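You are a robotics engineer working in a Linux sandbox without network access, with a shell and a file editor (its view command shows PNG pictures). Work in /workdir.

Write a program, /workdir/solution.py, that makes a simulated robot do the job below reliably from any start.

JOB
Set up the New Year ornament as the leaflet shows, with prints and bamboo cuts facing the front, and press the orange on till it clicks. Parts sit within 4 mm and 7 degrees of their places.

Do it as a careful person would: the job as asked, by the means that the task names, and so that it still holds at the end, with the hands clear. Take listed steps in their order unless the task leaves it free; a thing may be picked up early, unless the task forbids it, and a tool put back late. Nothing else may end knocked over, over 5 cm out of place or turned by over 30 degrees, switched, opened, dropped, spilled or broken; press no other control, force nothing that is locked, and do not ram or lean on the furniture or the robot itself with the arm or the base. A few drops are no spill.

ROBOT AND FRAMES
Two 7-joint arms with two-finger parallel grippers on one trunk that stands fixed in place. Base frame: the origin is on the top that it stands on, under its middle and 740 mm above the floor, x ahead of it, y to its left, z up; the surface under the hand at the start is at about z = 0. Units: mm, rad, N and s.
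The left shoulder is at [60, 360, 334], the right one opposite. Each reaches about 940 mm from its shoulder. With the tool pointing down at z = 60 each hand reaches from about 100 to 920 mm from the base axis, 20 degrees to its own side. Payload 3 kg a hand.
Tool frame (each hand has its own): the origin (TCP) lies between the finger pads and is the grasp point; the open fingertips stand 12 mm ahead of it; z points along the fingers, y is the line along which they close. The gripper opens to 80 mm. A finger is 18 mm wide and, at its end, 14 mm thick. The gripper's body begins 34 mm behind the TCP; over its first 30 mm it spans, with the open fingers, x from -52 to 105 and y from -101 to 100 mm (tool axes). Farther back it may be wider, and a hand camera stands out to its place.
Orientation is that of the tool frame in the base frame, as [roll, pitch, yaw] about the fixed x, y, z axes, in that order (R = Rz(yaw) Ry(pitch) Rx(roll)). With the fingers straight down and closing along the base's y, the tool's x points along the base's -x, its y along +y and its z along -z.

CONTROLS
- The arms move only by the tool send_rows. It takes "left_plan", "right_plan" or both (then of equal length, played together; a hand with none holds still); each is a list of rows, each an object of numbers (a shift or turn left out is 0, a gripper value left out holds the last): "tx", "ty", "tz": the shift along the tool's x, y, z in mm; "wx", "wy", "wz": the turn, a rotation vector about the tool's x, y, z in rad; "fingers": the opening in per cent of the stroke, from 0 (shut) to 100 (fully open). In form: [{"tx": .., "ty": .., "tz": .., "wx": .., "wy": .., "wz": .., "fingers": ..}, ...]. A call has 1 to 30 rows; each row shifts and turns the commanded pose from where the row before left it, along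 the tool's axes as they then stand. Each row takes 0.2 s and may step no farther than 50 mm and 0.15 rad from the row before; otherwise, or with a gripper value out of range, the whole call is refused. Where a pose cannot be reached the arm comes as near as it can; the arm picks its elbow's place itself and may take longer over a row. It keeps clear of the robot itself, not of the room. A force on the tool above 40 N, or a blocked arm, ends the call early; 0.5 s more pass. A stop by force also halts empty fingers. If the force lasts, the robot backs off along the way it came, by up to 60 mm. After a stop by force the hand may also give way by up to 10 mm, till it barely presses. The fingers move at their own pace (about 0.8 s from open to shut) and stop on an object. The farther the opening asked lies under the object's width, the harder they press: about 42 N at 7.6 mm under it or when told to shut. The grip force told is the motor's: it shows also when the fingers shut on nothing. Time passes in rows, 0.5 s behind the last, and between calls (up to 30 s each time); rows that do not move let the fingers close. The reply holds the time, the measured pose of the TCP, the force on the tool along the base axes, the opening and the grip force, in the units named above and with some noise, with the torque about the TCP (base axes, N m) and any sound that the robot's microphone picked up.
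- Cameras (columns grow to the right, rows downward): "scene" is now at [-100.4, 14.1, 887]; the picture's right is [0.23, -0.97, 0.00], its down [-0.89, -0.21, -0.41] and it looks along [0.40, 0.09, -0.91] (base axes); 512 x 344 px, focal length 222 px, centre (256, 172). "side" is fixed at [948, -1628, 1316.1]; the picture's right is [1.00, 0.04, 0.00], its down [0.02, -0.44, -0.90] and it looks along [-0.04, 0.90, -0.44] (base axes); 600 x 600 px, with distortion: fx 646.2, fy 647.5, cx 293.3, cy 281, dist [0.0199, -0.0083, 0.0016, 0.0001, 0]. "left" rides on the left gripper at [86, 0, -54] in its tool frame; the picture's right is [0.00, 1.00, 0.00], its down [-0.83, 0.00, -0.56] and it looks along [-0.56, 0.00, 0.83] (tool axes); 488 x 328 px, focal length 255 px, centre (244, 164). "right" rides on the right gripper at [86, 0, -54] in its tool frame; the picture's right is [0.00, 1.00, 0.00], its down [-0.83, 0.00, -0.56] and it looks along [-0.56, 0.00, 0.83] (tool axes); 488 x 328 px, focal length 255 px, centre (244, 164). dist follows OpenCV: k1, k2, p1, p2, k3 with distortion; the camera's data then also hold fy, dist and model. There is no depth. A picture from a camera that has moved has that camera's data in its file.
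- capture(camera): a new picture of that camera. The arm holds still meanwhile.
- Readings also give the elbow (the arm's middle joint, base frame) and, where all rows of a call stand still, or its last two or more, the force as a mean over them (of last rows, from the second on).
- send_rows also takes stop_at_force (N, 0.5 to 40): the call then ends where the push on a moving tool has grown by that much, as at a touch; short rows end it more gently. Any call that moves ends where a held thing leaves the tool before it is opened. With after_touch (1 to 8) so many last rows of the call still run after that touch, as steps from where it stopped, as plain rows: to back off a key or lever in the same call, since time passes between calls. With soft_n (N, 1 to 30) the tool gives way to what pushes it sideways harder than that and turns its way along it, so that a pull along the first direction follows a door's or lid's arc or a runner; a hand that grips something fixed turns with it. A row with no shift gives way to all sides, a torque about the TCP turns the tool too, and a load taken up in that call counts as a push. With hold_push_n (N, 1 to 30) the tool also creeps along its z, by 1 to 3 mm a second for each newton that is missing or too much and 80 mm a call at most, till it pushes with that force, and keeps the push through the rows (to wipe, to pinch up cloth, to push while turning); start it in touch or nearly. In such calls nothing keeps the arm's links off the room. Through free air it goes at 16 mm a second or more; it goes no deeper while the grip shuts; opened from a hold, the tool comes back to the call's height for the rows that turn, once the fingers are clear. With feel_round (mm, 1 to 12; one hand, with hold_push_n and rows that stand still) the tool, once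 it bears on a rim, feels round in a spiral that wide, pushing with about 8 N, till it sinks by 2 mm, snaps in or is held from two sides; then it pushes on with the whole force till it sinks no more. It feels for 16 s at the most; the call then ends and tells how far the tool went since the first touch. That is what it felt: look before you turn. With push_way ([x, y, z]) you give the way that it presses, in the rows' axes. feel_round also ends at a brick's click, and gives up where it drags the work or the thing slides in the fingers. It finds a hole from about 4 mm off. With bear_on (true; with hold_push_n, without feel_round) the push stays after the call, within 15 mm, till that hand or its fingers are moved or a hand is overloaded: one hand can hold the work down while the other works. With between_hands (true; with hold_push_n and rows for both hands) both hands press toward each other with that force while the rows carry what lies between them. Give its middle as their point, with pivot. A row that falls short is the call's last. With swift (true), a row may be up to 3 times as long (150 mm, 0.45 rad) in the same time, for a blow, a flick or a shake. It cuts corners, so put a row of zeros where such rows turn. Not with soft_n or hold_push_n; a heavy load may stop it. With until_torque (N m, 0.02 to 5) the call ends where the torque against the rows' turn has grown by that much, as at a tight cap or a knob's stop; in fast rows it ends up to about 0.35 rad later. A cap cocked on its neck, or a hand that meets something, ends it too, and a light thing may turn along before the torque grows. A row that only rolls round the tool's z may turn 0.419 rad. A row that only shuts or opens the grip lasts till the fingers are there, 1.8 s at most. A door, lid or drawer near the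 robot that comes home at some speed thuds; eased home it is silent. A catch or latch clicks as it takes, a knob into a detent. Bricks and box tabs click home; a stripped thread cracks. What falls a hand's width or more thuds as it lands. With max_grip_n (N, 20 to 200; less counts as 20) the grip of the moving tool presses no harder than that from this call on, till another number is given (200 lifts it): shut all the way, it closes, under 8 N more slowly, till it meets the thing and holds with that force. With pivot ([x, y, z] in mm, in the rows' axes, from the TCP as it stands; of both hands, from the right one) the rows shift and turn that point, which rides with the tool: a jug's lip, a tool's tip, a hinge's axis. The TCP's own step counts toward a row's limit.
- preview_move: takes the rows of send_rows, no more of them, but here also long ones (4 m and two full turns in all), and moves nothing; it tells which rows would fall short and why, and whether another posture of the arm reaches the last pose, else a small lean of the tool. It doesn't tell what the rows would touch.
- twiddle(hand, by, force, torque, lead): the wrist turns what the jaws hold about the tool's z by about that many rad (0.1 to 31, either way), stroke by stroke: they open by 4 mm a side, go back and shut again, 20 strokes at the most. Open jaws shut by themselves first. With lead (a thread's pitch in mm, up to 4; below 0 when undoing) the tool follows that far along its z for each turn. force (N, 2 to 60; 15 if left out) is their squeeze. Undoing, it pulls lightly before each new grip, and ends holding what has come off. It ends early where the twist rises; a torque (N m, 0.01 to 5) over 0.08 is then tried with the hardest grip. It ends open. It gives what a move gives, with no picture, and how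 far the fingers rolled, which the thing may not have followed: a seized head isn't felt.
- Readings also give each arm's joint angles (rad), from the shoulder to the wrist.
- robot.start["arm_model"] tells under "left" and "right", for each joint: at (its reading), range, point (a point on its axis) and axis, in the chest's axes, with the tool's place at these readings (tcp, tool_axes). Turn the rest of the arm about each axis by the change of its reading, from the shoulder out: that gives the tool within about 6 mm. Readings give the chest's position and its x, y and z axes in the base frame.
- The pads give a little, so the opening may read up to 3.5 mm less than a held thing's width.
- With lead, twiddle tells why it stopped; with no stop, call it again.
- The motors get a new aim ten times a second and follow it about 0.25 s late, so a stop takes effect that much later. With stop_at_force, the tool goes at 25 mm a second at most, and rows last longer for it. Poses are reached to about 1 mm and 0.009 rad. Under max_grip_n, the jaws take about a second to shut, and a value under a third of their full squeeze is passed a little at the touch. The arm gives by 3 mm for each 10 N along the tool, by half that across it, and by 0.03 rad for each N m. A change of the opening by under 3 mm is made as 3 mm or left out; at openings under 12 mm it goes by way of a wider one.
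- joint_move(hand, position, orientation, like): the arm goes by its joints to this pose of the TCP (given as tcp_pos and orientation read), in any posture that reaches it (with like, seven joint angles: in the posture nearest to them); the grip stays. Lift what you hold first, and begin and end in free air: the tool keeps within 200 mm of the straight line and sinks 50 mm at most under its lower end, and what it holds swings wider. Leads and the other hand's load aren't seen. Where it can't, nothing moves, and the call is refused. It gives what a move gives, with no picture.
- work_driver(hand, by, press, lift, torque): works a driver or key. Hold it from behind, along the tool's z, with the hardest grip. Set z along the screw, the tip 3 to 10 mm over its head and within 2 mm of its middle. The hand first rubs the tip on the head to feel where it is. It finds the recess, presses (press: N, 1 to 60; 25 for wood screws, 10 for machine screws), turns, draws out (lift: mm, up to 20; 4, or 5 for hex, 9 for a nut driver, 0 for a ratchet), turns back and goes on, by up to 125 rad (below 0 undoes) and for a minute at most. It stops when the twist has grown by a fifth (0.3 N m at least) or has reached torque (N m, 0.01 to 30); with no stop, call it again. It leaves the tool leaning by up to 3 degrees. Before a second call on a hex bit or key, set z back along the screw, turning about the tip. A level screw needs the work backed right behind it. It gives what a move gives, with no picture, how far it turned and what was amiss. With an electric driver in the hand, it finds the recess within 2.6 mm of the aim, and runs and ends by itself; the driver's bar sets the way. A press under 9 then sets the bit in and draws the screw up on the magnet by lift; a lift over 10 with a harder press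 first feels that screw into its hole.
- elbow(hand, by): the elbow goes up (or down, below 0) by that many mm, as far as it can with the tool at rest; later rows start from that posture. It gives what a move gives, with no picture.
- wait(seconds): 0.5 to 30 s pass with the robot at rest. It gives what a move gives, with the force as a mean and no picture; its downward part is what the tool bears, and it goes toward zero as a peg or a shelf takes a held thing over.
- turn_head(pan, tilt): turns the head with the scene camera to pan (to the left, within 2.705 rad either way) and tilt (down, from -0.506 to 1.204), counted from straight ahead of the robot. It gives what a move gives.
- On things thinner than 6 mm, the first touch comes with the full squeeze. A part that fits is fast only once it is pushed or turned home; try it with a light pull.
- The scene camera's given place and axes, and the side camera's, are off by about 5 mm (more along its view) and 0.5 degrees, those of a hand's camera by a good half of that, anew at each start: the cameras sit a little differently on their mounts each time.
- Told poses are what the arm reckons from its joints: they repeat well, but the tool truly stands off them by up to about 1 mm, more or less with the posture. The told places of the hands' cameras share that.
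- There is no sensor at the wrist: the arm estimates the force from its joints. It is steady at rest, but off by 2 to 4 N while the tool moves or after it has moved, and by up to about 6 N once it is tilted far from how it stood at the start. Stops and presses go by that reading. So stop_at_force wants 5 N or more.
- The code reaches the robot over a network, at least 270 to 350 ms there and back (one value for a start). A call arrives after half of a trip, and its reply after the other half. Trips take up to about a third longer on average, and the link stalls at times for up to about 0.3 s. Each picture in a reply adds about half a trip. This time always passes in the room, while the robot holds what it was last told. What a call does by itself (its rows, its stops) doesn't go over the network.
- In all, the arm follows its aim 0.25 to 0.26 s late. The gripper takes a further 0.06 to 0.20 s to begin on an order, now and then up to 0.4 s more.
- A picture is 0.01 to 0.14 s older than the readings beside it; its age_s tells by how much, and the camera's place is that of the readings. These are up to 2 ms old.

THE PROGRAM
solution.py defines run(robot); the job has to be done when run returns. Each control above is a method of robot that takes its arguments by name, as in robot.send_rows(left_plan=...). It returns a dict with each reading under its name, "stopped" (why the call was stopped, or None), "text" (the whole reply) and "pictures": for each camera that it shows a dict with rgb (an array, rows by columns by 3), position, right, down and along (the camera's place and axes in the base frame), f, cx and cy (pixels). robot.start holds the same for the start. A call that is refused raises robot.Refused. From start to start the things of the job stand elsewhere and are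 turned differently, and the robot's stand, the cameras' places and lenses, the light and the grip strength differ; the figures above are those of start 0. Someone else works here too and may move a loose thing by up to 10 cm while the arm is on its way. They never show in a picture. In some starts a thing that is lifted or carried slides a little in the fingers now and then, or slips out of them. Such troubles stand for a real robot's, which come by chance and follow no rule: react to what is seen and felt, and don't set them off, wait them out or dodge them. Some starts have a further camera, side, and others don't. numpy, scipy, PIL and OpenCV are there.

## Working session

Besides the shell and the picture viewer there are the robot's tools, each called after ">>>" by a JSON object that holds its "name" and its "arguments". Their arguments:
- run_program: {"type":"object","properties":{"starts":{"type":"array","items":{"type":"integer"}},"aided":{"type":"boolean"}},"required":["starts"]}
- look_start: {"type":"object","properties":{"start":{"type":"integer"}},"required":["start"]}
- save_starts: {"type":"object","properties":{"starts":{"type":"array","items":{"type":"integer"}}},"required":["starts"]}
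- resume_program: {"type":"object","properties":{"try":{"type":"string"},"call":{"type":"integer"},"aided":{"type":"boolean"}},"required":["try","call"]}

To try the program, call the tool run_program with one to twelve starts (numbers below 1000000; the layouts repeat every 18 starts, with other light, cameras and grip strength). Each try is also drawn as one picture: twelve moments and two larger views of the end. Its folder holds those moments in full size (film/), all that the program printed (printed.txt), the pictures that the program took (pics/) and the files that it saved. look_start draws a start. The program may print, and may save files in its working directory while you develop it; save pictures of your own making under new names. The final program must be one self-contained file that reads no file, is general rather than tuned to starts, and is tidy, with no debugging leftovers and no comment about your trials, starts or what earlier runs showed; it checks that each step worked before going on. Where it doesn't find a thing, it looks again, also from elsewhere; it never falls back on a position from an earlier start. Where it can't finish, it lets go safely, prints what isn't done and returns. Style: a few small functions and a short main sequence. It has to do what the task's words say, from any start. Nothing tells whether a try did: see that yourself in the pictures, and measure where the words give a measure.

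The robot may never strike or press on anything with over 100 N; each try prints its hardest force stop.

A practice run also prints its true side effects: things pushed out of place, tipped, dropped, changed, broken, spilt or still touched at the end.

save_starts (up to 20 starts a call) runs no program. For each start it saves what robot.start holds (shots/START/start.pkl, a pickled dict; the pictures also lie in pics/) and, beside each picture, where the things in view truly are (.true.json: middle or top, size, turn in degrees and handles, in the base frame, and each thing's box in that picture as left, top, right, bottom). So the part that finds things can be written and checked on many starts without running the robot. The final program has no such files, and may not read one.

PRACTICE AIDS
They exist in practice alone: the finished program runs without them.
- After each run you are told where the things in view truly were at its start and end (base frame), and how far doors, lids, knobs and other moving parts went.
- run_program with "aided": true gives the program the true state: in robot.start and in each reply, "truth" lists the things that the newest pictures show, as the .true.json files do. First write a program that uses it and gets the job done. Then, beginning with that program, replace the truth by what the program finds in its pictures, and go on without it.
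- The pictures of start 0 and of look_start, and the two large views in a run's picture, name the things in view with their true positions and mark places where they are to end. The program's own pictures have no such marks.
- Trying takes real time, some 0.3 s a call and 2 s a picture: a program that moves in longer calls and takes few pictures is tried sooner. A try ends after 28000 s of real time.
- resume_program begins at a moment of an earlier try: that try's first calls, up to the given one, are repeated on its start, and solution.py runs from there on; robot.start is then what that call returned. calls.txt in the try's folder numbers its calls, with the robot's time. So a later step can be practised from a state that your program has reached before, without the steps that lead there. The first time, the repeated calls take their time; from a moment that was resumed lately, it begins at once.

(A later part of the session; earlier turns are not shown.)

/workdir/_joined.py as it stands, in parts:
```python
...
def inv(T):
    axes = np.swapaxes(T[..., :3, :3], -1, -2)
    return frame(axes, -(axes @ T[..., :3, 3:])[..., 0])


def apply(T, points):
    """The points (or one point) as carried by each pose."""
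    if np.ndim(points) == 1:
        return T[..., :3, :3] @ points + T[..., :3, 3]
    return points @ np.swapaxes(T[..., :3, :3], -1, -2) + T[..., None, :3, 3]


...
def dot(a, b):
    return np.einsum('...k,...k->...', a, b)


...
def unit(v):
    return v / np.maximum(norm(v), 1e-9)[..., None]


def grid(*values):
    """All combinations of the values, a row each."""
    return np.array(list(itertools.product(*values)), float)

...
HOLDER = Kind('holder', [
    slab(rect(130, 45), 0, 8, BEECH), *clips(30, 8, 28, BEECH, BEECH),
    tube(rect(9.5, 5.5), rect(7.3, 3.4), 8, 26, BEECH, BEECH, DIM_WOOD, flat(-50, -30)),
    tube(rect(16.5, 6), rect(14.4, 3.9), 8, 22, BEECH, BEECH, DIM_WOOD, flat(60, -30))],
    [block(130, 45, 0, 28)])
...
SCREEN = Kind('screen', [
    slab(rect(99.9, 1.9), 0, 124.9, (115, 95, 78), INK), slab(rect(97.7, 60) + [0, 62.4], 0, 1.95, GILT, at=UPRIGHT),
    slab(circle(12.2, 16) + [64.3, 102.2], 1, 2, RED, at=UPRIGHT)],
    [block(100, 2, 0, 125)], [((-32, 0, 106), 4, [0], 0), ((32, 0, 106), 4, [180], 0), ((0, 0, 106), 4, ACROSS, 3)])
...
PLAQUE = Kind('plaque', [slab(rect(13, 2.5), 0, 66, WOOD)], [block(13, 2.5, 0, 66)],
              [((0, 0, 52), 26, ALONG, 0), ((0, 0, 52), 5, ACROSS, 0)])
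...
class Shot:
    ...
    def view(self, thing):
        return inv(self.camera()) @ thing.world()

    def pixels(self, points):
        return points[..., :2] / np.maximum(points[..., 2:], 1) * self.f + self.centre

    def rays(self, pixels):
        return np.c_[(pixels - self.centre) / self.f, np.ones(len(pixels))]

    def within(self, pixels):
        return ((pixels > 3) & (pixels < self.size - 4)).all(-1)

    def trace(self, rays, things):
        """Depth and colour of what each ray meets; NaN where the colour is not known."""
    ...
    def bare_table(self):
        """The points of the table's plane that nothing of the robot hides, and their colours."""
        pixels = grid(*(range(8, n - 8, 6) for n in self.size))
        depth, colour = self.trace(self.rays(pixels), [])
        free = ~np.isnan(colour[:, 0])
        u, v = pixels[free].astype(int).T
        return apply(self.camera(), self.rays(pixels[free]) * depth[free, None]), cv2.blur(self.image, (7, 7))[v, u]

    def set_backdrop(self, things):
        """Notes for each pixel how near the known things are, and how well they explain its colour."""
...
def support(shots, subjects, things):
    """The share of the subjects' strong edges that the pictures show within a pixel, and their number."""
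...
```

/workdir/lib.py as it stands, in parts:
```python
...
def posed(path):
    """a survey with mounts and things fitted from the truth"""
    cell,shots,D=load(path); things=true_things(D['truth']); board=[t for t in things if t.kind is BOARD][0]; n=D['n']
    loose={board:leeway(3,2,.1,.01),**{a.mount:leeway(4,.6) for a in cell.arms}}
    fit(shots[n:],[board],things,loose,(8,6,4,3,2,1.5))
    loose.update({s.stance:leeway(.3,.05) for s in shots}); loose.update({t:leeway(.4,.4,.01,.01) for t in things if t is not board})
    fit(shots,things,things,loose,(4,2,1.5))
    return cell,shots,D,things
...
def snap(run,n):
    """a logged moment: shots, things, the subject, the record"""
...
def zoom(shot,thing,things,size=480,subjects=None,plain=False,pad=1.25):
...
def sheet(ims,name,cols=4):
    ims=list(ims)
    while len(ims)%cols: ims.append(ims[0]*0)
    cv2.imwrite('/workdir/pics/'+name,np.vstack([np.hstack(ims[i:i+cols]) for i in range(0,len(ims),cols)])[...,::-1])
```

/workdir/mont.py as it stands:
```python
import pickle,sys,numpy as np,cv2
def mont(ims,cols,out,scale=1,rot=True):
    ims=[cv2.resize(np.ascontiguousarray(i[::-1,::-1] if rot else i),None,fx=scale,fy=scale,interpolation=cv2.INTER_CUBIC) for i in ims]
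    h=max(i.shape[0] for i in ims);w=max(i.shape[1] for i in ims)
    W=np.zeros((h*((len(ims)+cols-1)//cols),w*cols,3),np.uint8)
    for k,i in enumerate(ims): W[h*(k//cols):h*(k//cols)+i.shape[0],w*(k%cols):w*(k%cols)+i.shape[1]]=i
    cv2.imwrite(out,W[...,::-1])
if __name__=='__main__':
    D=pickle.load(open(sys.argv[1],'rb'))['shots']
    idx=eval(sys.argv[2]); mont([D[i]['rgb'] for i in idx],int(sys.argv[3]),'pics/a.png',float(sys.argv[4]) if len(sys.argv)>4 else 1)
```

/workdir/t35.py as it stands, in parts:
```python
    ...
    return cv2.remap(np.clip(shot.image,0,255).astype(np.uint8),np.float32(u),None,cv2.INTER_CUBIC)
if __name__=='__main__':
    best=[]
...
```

View /workdir/pics/show.png

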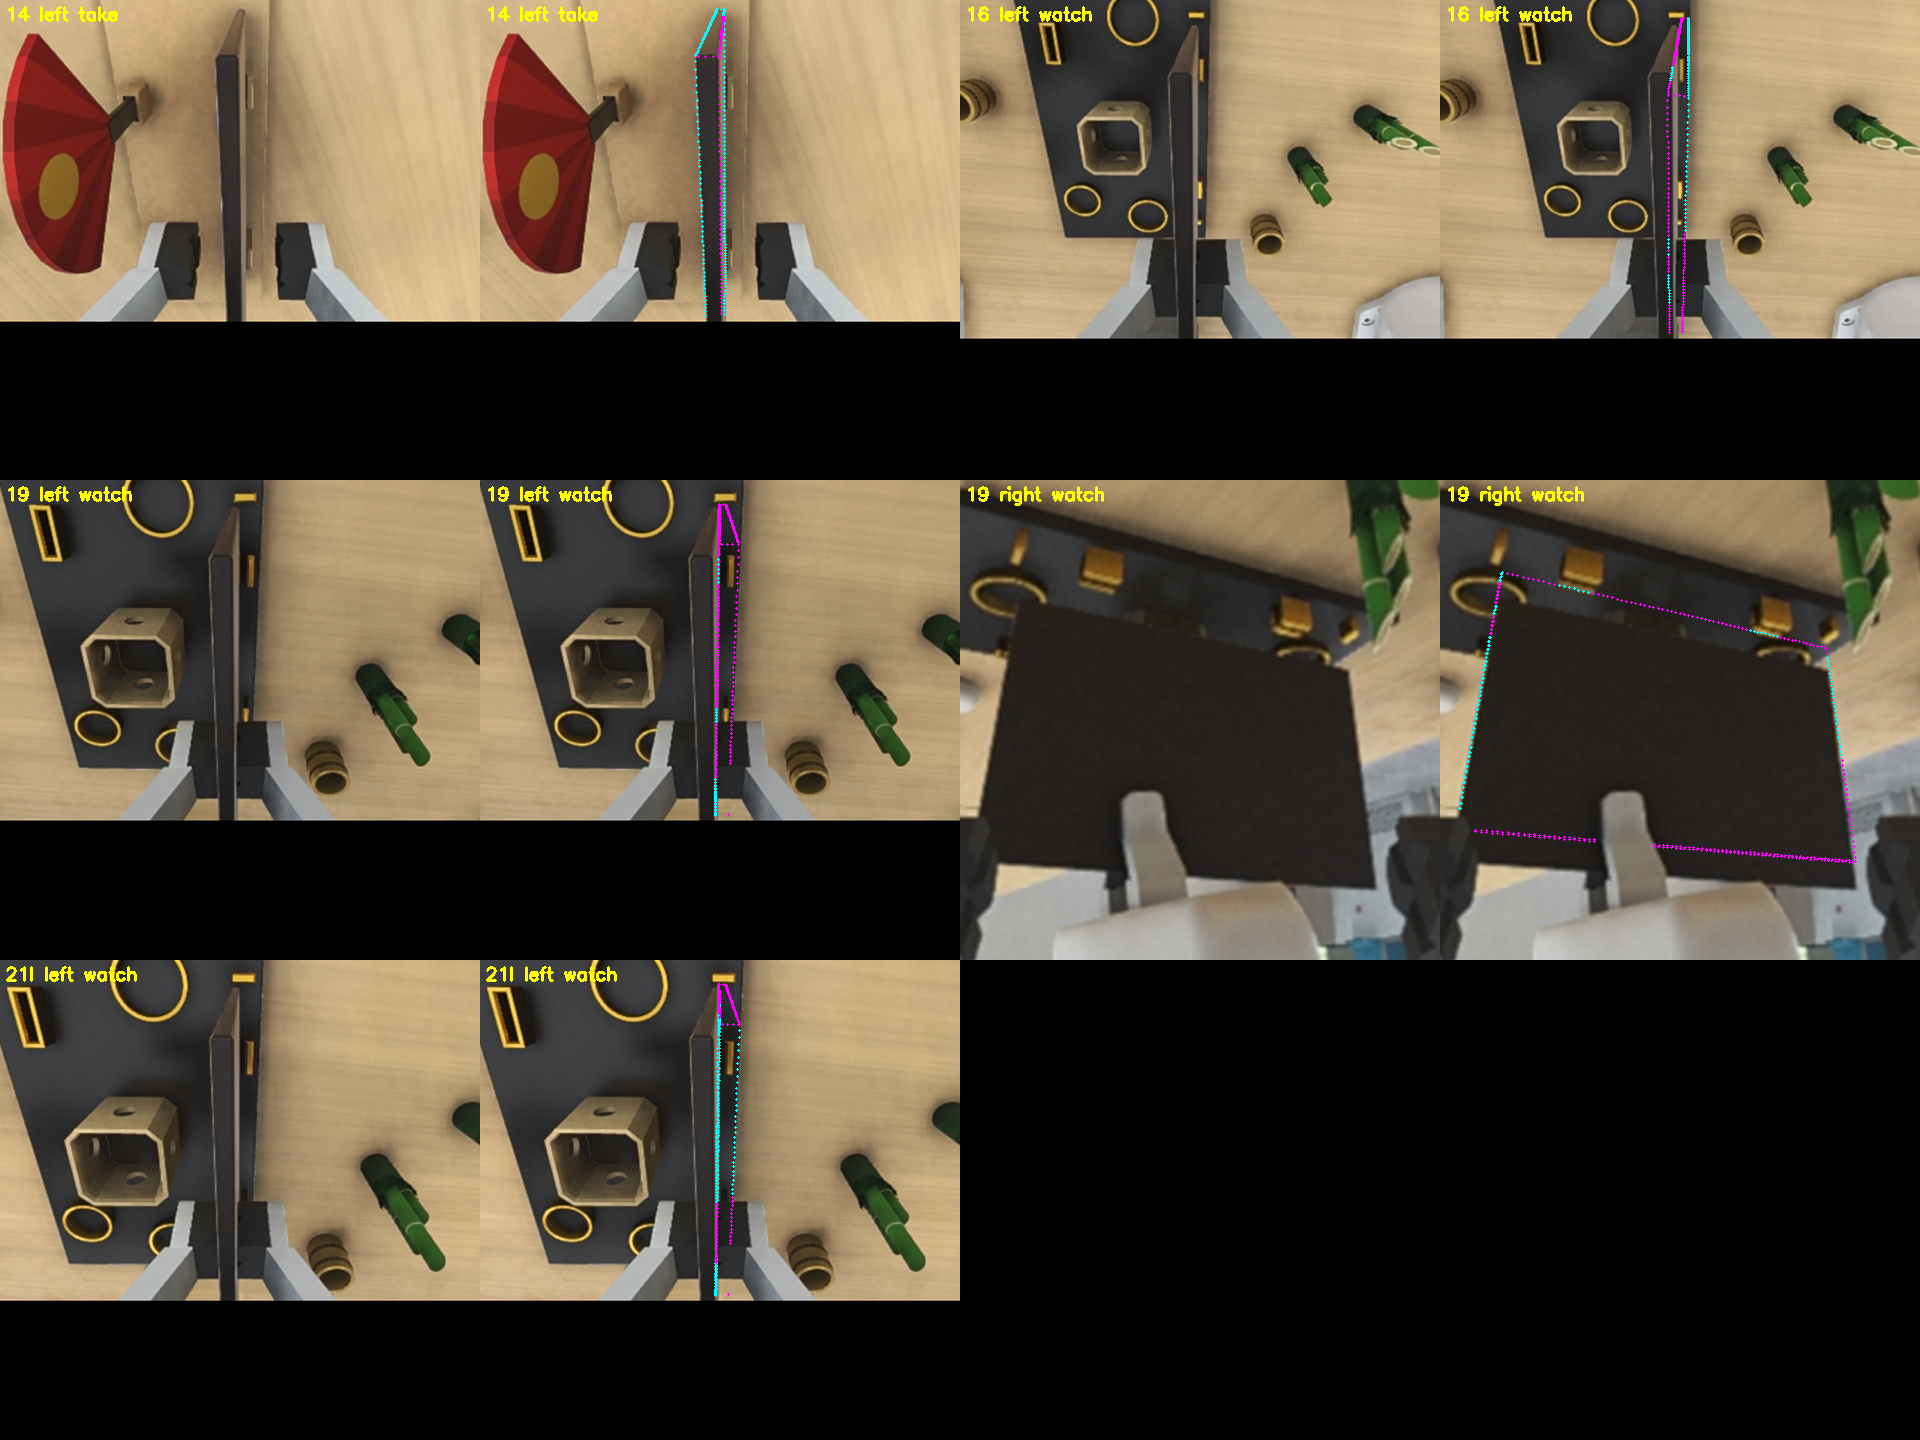

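```bash
cd /workdir && cat > stats.py <<'E'
"""stats.py pattern: merits and errors by kind and moment"""
import re,glob,sys,numpy as np,collections
np.set_printoptions(precision=2,suppress=True)
R=collections.defaultdict(list)
for f in sorted(glob.glob('/workdir/runs/%s/log.txt'%sys.argv[1])):
    for l in open(f):
        m=re.match(r' *(\d+) c\d+ t\d+ (.*?) (take|watch|verify|study|found again) merit (\S+) (.*?) miss (.*?) err \[(.*?)\] yaw (\S+) tilt (\d+)/(\d+)',l)
        if m:
            e=np.array(m[7].split(),float); two=len(m[5].split())>1
            R[m[2],m[3]+('2' if two and m[3]=='watch' else '')].append((float(m[4]),np.hypot(*e[:2]),abs(e[2]),abs(float(m[8])),abs(int(m[9])-int(m[10])),f.split('/')[3][9:]+':'+m[1]))
for k in sorted(R):
    A=np.array([r[:5] for r in R[k]]); bad=[r[5] for r in R[k] if r[1]>2 or r[2]>2 or r[3]>3 or r[4]>2]
    print('%-12s %-7s n%3d merit %5.2f %5.2f %5.2f  xy %.1f z %.1f yaw %.0f  bad %d %s'%(*k,len(A),*np.percentile(A[:,0],[0,10,50]),*np.percentile(A[:,1:4],90,axis=0),len(bad),' '.join(bad[:6])))
E
python stats.py '021*'; grep -h "^ *base" runs/021*/log.txt | awk '{print $3}' | sort | head -8 | tr '\n' ' '
```

```text
bamboo       study   n 30 merit  1.15  1.24  1.33  xy 1.1 z 0.3 yaw 1  bad 0 
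bamboo       take    n 48 merit  0.60  0.85  1.02  xy 1.0 z 0.3 yaw 1  bad 0 
bamboo       verify  n 16 merit  1.18  1.19  1.28  xy 0.8 z 0.4 yaw 1  bad 0 
bamboo       watch   n 16 merit  0.92  0.97  1.15  xy 0.9 z 0.7 yaw 1  bad 0 
bamboo       watch2  n 48 merit  0.79  0.95  1.12  xy 0.8 z 0.6 yaw 1  bad 1 9:104
barrel       study   n 13 merit  1.09  1.12  1.16  xy 1.1 z 0.0 yaw 53  bad 2 1:120 16:118
barrel       take    n 24 merit  0.56  0.80  1.06  xy 1.5 z 0.9 yaw 3  bad 0 
barrel       verify  n  8 merit  1.16  1.18  1.21  xy 1.0 z 0.9 yaw 3  bad 0 
barrel       watch   n  8 merit  0.67  0.75  1.06  xy 1.3 z 0.9 yaw 2  bad 0 
barrel       watch2  n 24 merit  0.28  0.50  0.94  xy 1.0 z 0.7 yaw 3  bad 0 
board        found again n  8 merit  1.28  1.29  1.38  xy 0.5 z 1.0 yaw 0  bad 0 
fan          take    n 24 merit  1.01  1.10  1.32  xy 0.7 z 0.1 yaw 0  bad 0 
fan          verify  n  8 merit  1.20  1.23  1.35  xy 0.9 z 0.1 yaw 0  bad 0 
fan          watch   n  8 merit  0.88  0.94  1.04  xy 0.8 z 0.8 yaw 0  bad 0 
fan          watch2  n 24 merit  0.59  0.77  1.06  xy 1.1 z 0.5 yaw 0  bad 0 
foot         take    n 30 merit  0.28  0.62  0.90  xy 0.8 z 0.6 yaw 1  bad 0 
foot         verify  n 10 merit  1.22  1.24  1.28  xy 1.2 z 0.5 yaw 0  bad 0 
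foot         watch   n 10 merit  0.44  0.48  0.79  xy 0.8 z 0.6 yaw 0  bad 0 
foot         watch2  n 30 merit  0.82  0.92  1.02  xy 1.0 z 0.5 yaw 0  bad 0 
holder       found again n  1 merit  0.29  0.29  0.29  xy 0.6 z 0.0 yaw 1  bad 0 
large mochi  found again n  3 merit  0.30  0.49  1.24  xy 15.5 z 0.1 yaw 0  bad 1 13:33
large mochi  take    n 28 merit -0.95  0.45  1.17  xy 7.6 z 0.5 yaw 0  bad 3 10:33 13:32 13:34
large mochi  verify  n  8 merit  0.91  0.96  1.06  xy 1.0 z 0.4 yaw 0  bad 0 
large mochi  watch   n  8 merit  0.63  0.92  1.08  xy 1.2 z 0.4 yaw 0  bad 0 
large mochi  watch2  n 24 merit  0.49  0.62  0.89  xy 1.1 z 0.4 yaw 0  bad 0 
orange       found again n  1 merit  0.94  0.94  0.94  xy 1.3 z 0.1 yaw 0  bad 0 
orange       take    n 26 merit -0.91  0.99  1.21  xy 1.6 z 0.6 yaw 0  bad 1 15:63
orange       verify  n  8 merit  1.28  1.28  1.29  xy 0.6 z 0.6 yaw 0  bad 0 
orange       watch   n  8 merit  0.78  0.79  0.97  xy 2.0 z 0.8 yaw 0  bad 1 9:67
orange       watch2  n 26 merit  0.58  0.67  0.95  xy 2.9 z 0.9 yaw 0  bad 12 1:71 1:72 1:73 1:75 10:70 16:70
plaque       found again n  1 merit -0.50 -0.50 -0.50  xy 512.9 z 6.0 yaw 99  bad 1 1:134
plaque       take    n 18 merit  0.06  0.26  0.52  xy 0.9 z 0.4 yaw 1  bad 0 
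plaque       verify  n  4 merit  1.06  1.07  1.15  xy 0.9 z 0.3 yaw 2  bad 0 
plaque       watch   n  4 merit  0.66  0.69  0.79  xy 1.4 z 2.0 yaw 0  bad 1 15:133
plaque       watch2  n 12 merit  0.30  0.64  0.93  xy 2.0 z 1.8 yaw 1  bad 3 15:134 15:135 15:137
screen       take    n 30 merit  0.39  0.68  1.03  xy 1.0 z 0.8 yaw 0  bad 0 
screen       verify  n 10 merit -0.09  0.55  0.73  xy 5.3 z 6.2 yaw 0  bad 1 8:45
screen       watch   n 11 merit -0.09 -0.03  0.48  xy 8.8 z 12.0 yaw 1  bad 4 1:16 8:16 8:37 9:16
screen       watch2  n 51 merit  0.07  0.24  0.55  xy 12.9 z 14.3 yaw 1  bad 22 1:17 8:17 8:18 8:19 8:21 8:22
small mochi  take    n 24 merit  0.69  0.86  1.15  xy 1.0 z 0.5 yaw 0  bad 0 
small mochi  verify  n  8 merit  0.63  0.67  0.78  xy 0.9 z 0.7 yaw 0  bad 0 
small mochi  watch   n  8 merit  0.24  0.25  0.58  xy 0.9 z 0.3 yaw 0  bad 0 
small mochi  watch2  n 24 merit  0.23  0.54  1.14  xy 1.0 z 0.7 yaw 0  bad 0 
tray         found again n  1 merit  1.06  1.06  1.06  xy 0.7 z 0.5 yaw 0  bad 0 
tray         take    n 29 merit -0.30  0.94  1.11  xy 0.9 z 0.5 yaw 0  bad 1 16:23
tray         verify  n  9 merit  1.31  1.33  1.37  xy 0.5 z 0.4 yaw 0  bad 0 
tray         watch   n  9 merit  1.14  1.18  1.27  xy 0.7 z 0.5 yaw 0  bad 0 
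tray         watch2  n 27 merit  1.07  1.18  1.28  xy 0.7 z 0.7 yaw 0  bad 0 
tub          take    n 48 merit  0.72  0.99  1.35  xy 1.0 z 0.7 yaw 0  bad 0 
tub          verify  n 16 merit  1.08  1.27  1.38  xy 0.9 z 0.6 yaw 0  bad 0 
tub          watch   n 16 merit  0.91  0.94  1.06  xy 1.1 z 0.9 yaw 0  bad 0 
tub          watch2  n 48 merit  0.88  1.03  1.14  xy 1.0 z 0.7 yaw 0  bad 0 
0.57/372 0.85/186 0.88/378 0.88/401 0.89/335 0.91/186 0.91/358 0.92/354 
```

```bash
cd /workdir && export OMP_NUM_THREADS=1 OPENBLAS_NUM_THREADS=1 && cat > t38.py <<'E'
from lib import *
import re
def moments(name,what,pattern='021*'):
    for f in sorted(glob.glob('/workdir/runs/%s/log.txt'%pattern)):
        for l in open(f):
            m=re.match(r' *(\d+) c\d+ t\d+ %s (%s) merit'%(name,what),l)
            if m: yield f.split('/')[3],int(m[1]),l
if __name__=='__main__':
    ims=[]
    for run,n,l in moments(sys.argv[1],sys.argv[2]):
        shots,things,t,D=snap(run,n)
        for s in shots:
            im=zoom(s,t,things,320,plain=len(sys.argv)>3,pad=1.05); cv2.putText(im,'%s:%d %s %.2f'%(run[9:],n,s.arm.side[0],support([s],[t],things)[0]),(5,20),0,.6,(255,255,0),2); ims.append(im)
    sheet(ims[:24],'show.png',6)
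E
python t38.py screen verify p
```

```text
(no output)
```

View /workdir/pics/show.png

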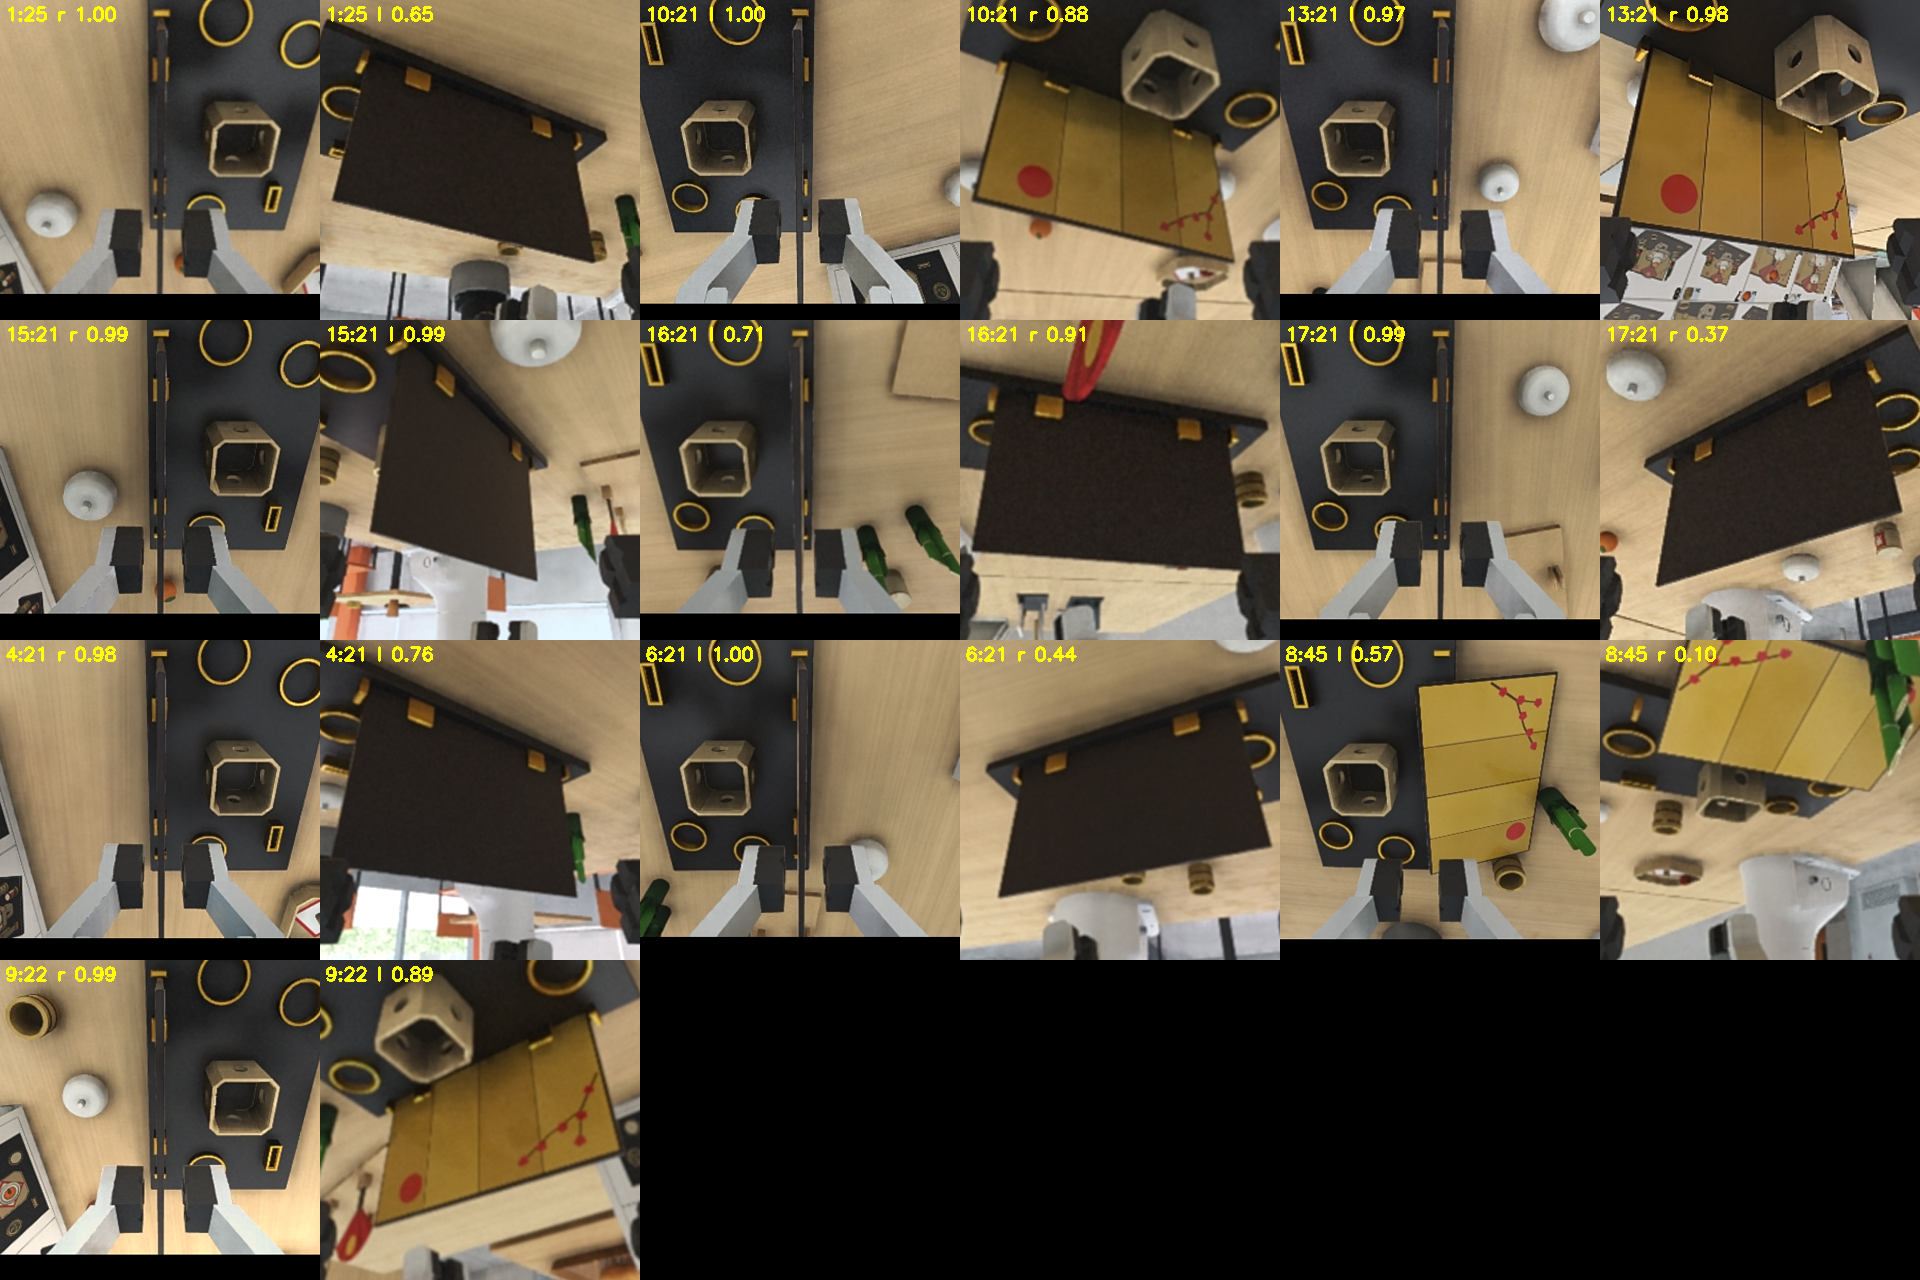

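```bash
cd /workdir && export OMP_NUM_THREADS=1 OPENBLAS_NUM_THREADS=1 && cat > t39.py <<'E'
from t38 import *
R={}
def sample(s,t,things,pts,normal,key):
    V=s.view(t); p=apply(V,pts); px=s.pixels(p); ok=s.within(px)&(p[:,2]>30)
    if not ok.any(): return
    d,c=s.trace(s.rays(px[ok]),things); cos=-unit(p[ok])@(V[:3,:3]@normal); g=(abs(d-p[ok,2])<1.5)&(cos>.03)&~np.isnan(c[:,0])
    if g.sum()>3:
        u,v=(px[ok][g]+.5).astype(int).T; R.setdefault(key,[]).append((np.median(cos[g]),*np.median(s.image[v,u],0)))
def doit(shots,things,tag):
    t=[x for x in things if x.kind is SCREEN][0]
    for s in shots:
        sample(s,t,things,grid(range(-80,81,20),[1.95],range(35,110,15)),Y,'back'+tag)
        sample(s,t,things,grid(range(-60,41,20),[-1.95],range(35,110,15)),-Y,'front'+tag)
        sample(s,t,things,grid(range(-90,91,10),[0],[124.9]),Z,'top'+tag)
for name,what in (('screen','verify|take'),('foot','take'),('tray','verify')):
    for run,n,l in moments(name,what):
        if run=='021_start8' and n>20: continue
        shots,things,t,D=snap(run,n); doit(shots,things,'')
for p in SURVEYS[-12:]:
    cell,shots,D,things=posed(p); doit(shots,things,'S')
for k in sorted(R):
    A=np.array(R[k])
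    for lo,hi in ((0,.1),(.1,.2),(.2,.3),(.3,.45),(.45,.6),(.6,.8),(.8,1.1)):
        B=A[(A[:,0]>=lo)&(A[:,0]<hi),1:]
        if len(B)>1: print(k,lo,len(B),np.median(B,0).round(),np.percentile(B[:,0],[10,90]).round())
E
python t39.py; python t38.py plaque 'take|verify|watch' p
```

```text
back 0.2 2 [76. 64. 53.] [74. 78.]
back 0.45 2 [49. 41. 33.] [48. 50.]
back 0.6 5 [39. 33. 28.] [37. 41.]
backS 0 2 [116.  94.  70.] [112. 121.]
backS 0.1 7 [96. 77. 55.] [ 89. 103.]
backS 0.2 3 [77. 62. 47.] [71. 79.]
front 0.45 2 [84. 60. 23.] [81. 87.]
front 0.6 11 [104.  77.  32.] [ 78. 130.]
frontS 0 4 [189. 149.  85.] [174. 205.]
frontS 0.1 12 [169. 127.  68.] [148. 183.]
frontS 0.2 6 [155. 116.  58.] [151. 164.]
frontS 0.3 7 [151. 110.  50.] [145. 169.]
frontS 0.45 8 [139. 100.  40.] [128. 164.]
frontS 0.6 6 [138.  99.  40.] [126. 148.]
top 0.1 3 [104. 104. 105.] [ 79. 133.]
top 0.2 3 [124. 112.  93.] [101. 144.]
top 0.3 10 [100.  88.  77.] [ 71. 165.]
top 0.6 40 [48. 46. 46.] [40. 60.]
topS 0.6 13 [77. 64. 49.] [71. 99.]
topS 0.8 29 [70. 58. 43.] [60. 90.]
```

View /workdir/pics/show.png

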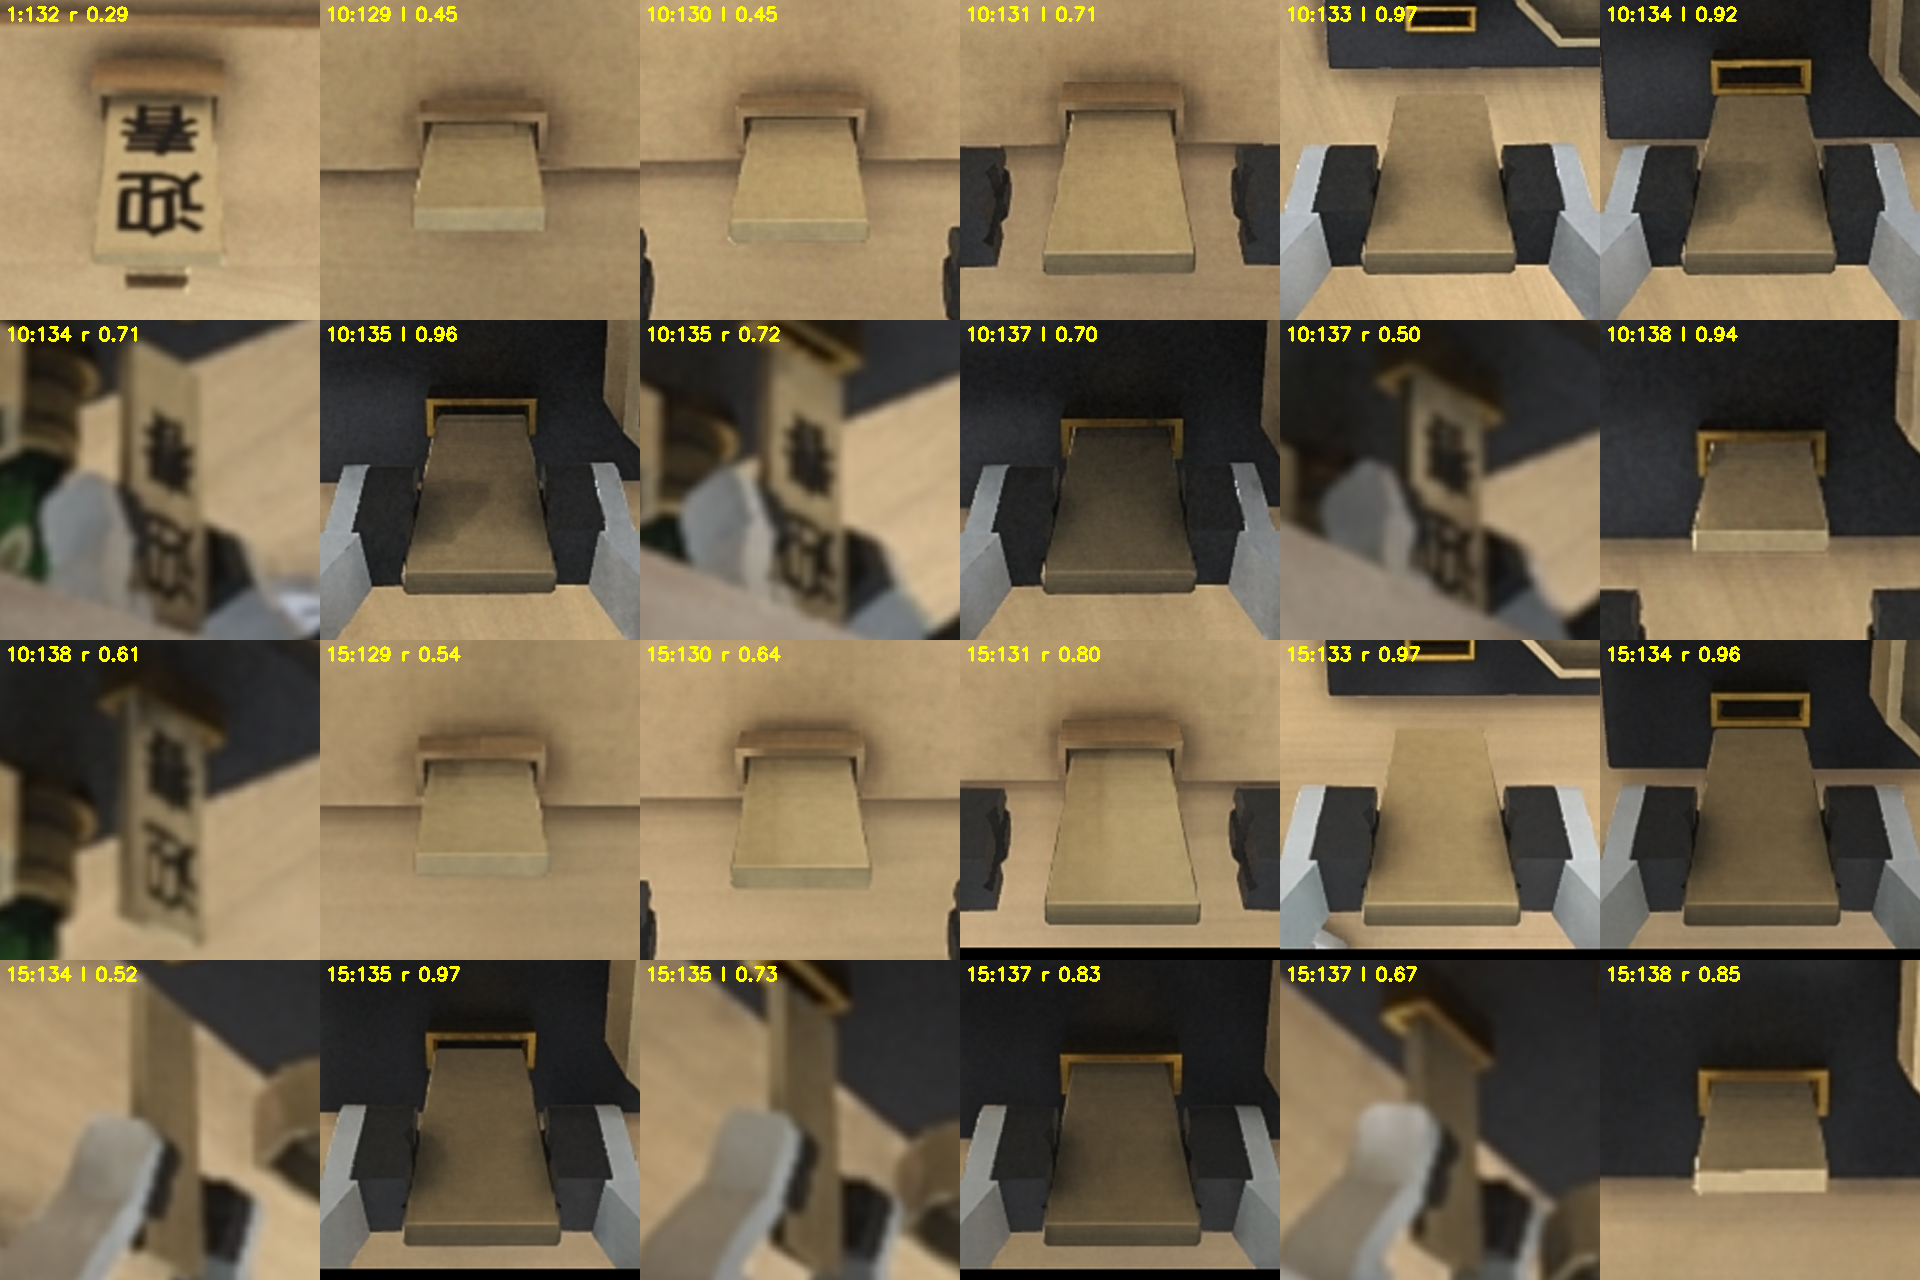

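```bash
cd /workdir && export OMP_NUM_THREADS=1 OPENBLAS_NUM_THREADS=1 && cat > t40.py <<'E'
from t38 import *
# holder and plaque: measured colours by face group
R={}
for name,what in (('plaque','take'),('fan','take'),('screen','take')):
    for run,n,l in moments(name,what):
        if run=='021_start1' and n>132: continue
        shots,things,t,D=snap(run,n)
        for t in things:
            if t.kind not in (HOLDER,PLAQUE): continue
            sh=t.shape
            for s in shots:
                V=s.view(t); p=apply(V,sh.dots); px=s.pixels(p); nr=sh.normals[sh.dot_faces]; ok=s.within(px)&(p[:,2]>30)&(dot(nr@V[:3,:3].T,unit(p))<-.3)
                if not ok.any(): continue
                d,c=s.trace(s.rays(px[ok]),things); g=np.flatnonzero(ok)[(abs(d-p[ok,2])<1)&~np.isnan(c[:,0])]
                for k in g:
                    key=(t.name,'base' if t.kind is HOLDER and sh.dots[k,2]<8.01 else 'up',('top' if nr[k,2]>.5 else 'side')+('F' if t.kind is PLAQUE and nr[k,1]<-.5 else ''),tuple(sh.colours[sh.dot_faces[k]]))
                    R.setdefault(key,[]).append(s.image[int(px[k,1]+.5),int(px[k,0]+.5)])
        for s in shots:
            s.set_backdrop(things); p,c=s.bare_table(); R.setdefault(('table','','',()),[]).append(np.median(c,0))
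for k in sorted(R):
    A=np.array(R[k]); f=np.array([.69,.635,.56]) if 'side' in k[2] else 1
    print(k[:3],np.array(k[3]),len(A),(np.median(A,0)/f).round(),np.percentile(A[:,0],[10,90]).round())
# the plaque's front, rectified
ims=[]
for run,n,l in moments('plaque','take'):
    shots,things,t,D=snap(run,n); s=shots[0]
    if (inv(s.view(t)))[1,3]<0 and len(ims)<6:
        xs,zs=np.arange(-15,15,.1),np.arange(68,-2,-.1); P=np.stack(np.broadcast_arrays(xs[None],-2.5,zs[:,None]),-1)
        im=np.uint8(cv2.remap(s.image,np.float32(s.pixels(apply(s.view(t),P.reshape(-1,3))).reshape(len(zs),-1,2)),None,cv2.INTER_CUBIC).clip(0,255))
        for z in range(0,70,5): cv2.putText(im,str(z),(0,int((68-z)*10)+4),0,.4,(0,0,255))
        for x in range(-10,11,5): cv2.putText(im,str(x),(int((x+15)*10)-4,10),0,.4,(0,0,255))
        ims.append(im)
sheet(ims,'show.png',len(ims))
E
python t40.py
```

```text
('holder', 'base', 'side') [160. 133.  97.] 456 [166. 138. 107.] [ 83. 143.]
('holder', 'base', 'top') [160. 133.  97.] 29588 [171. 145. 106.] [121. 204.]
('holder', 'up', 'side') [128. 113.  86.] 88 [107.  84.  67.] [ 43. 123.]
('holder', 'up', 'side') [160. 133.  97.] 1092 [157. 129.  97.] [ 64. 153.]
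('holder', 'up', 'top') [160. 133.  97.] 424 [125. 101.  74.] [ 84. 192.]
('plaque', 'up', 'side') [187. 168. 130.] 7471 [174. 157. 125.] [ 77. 173.]
('plaque', 'up', 'sideF') [187. 168. 130.] 5835 [224. 210. 175.] [ 40. 213.]
('plaque', 'up', 'top') [187. 168. 130.] 1732 [179. 161. 122.] [150. 210.]
('table', '', '') [] 72 [187. 161. 121.] [173. 201.]
```

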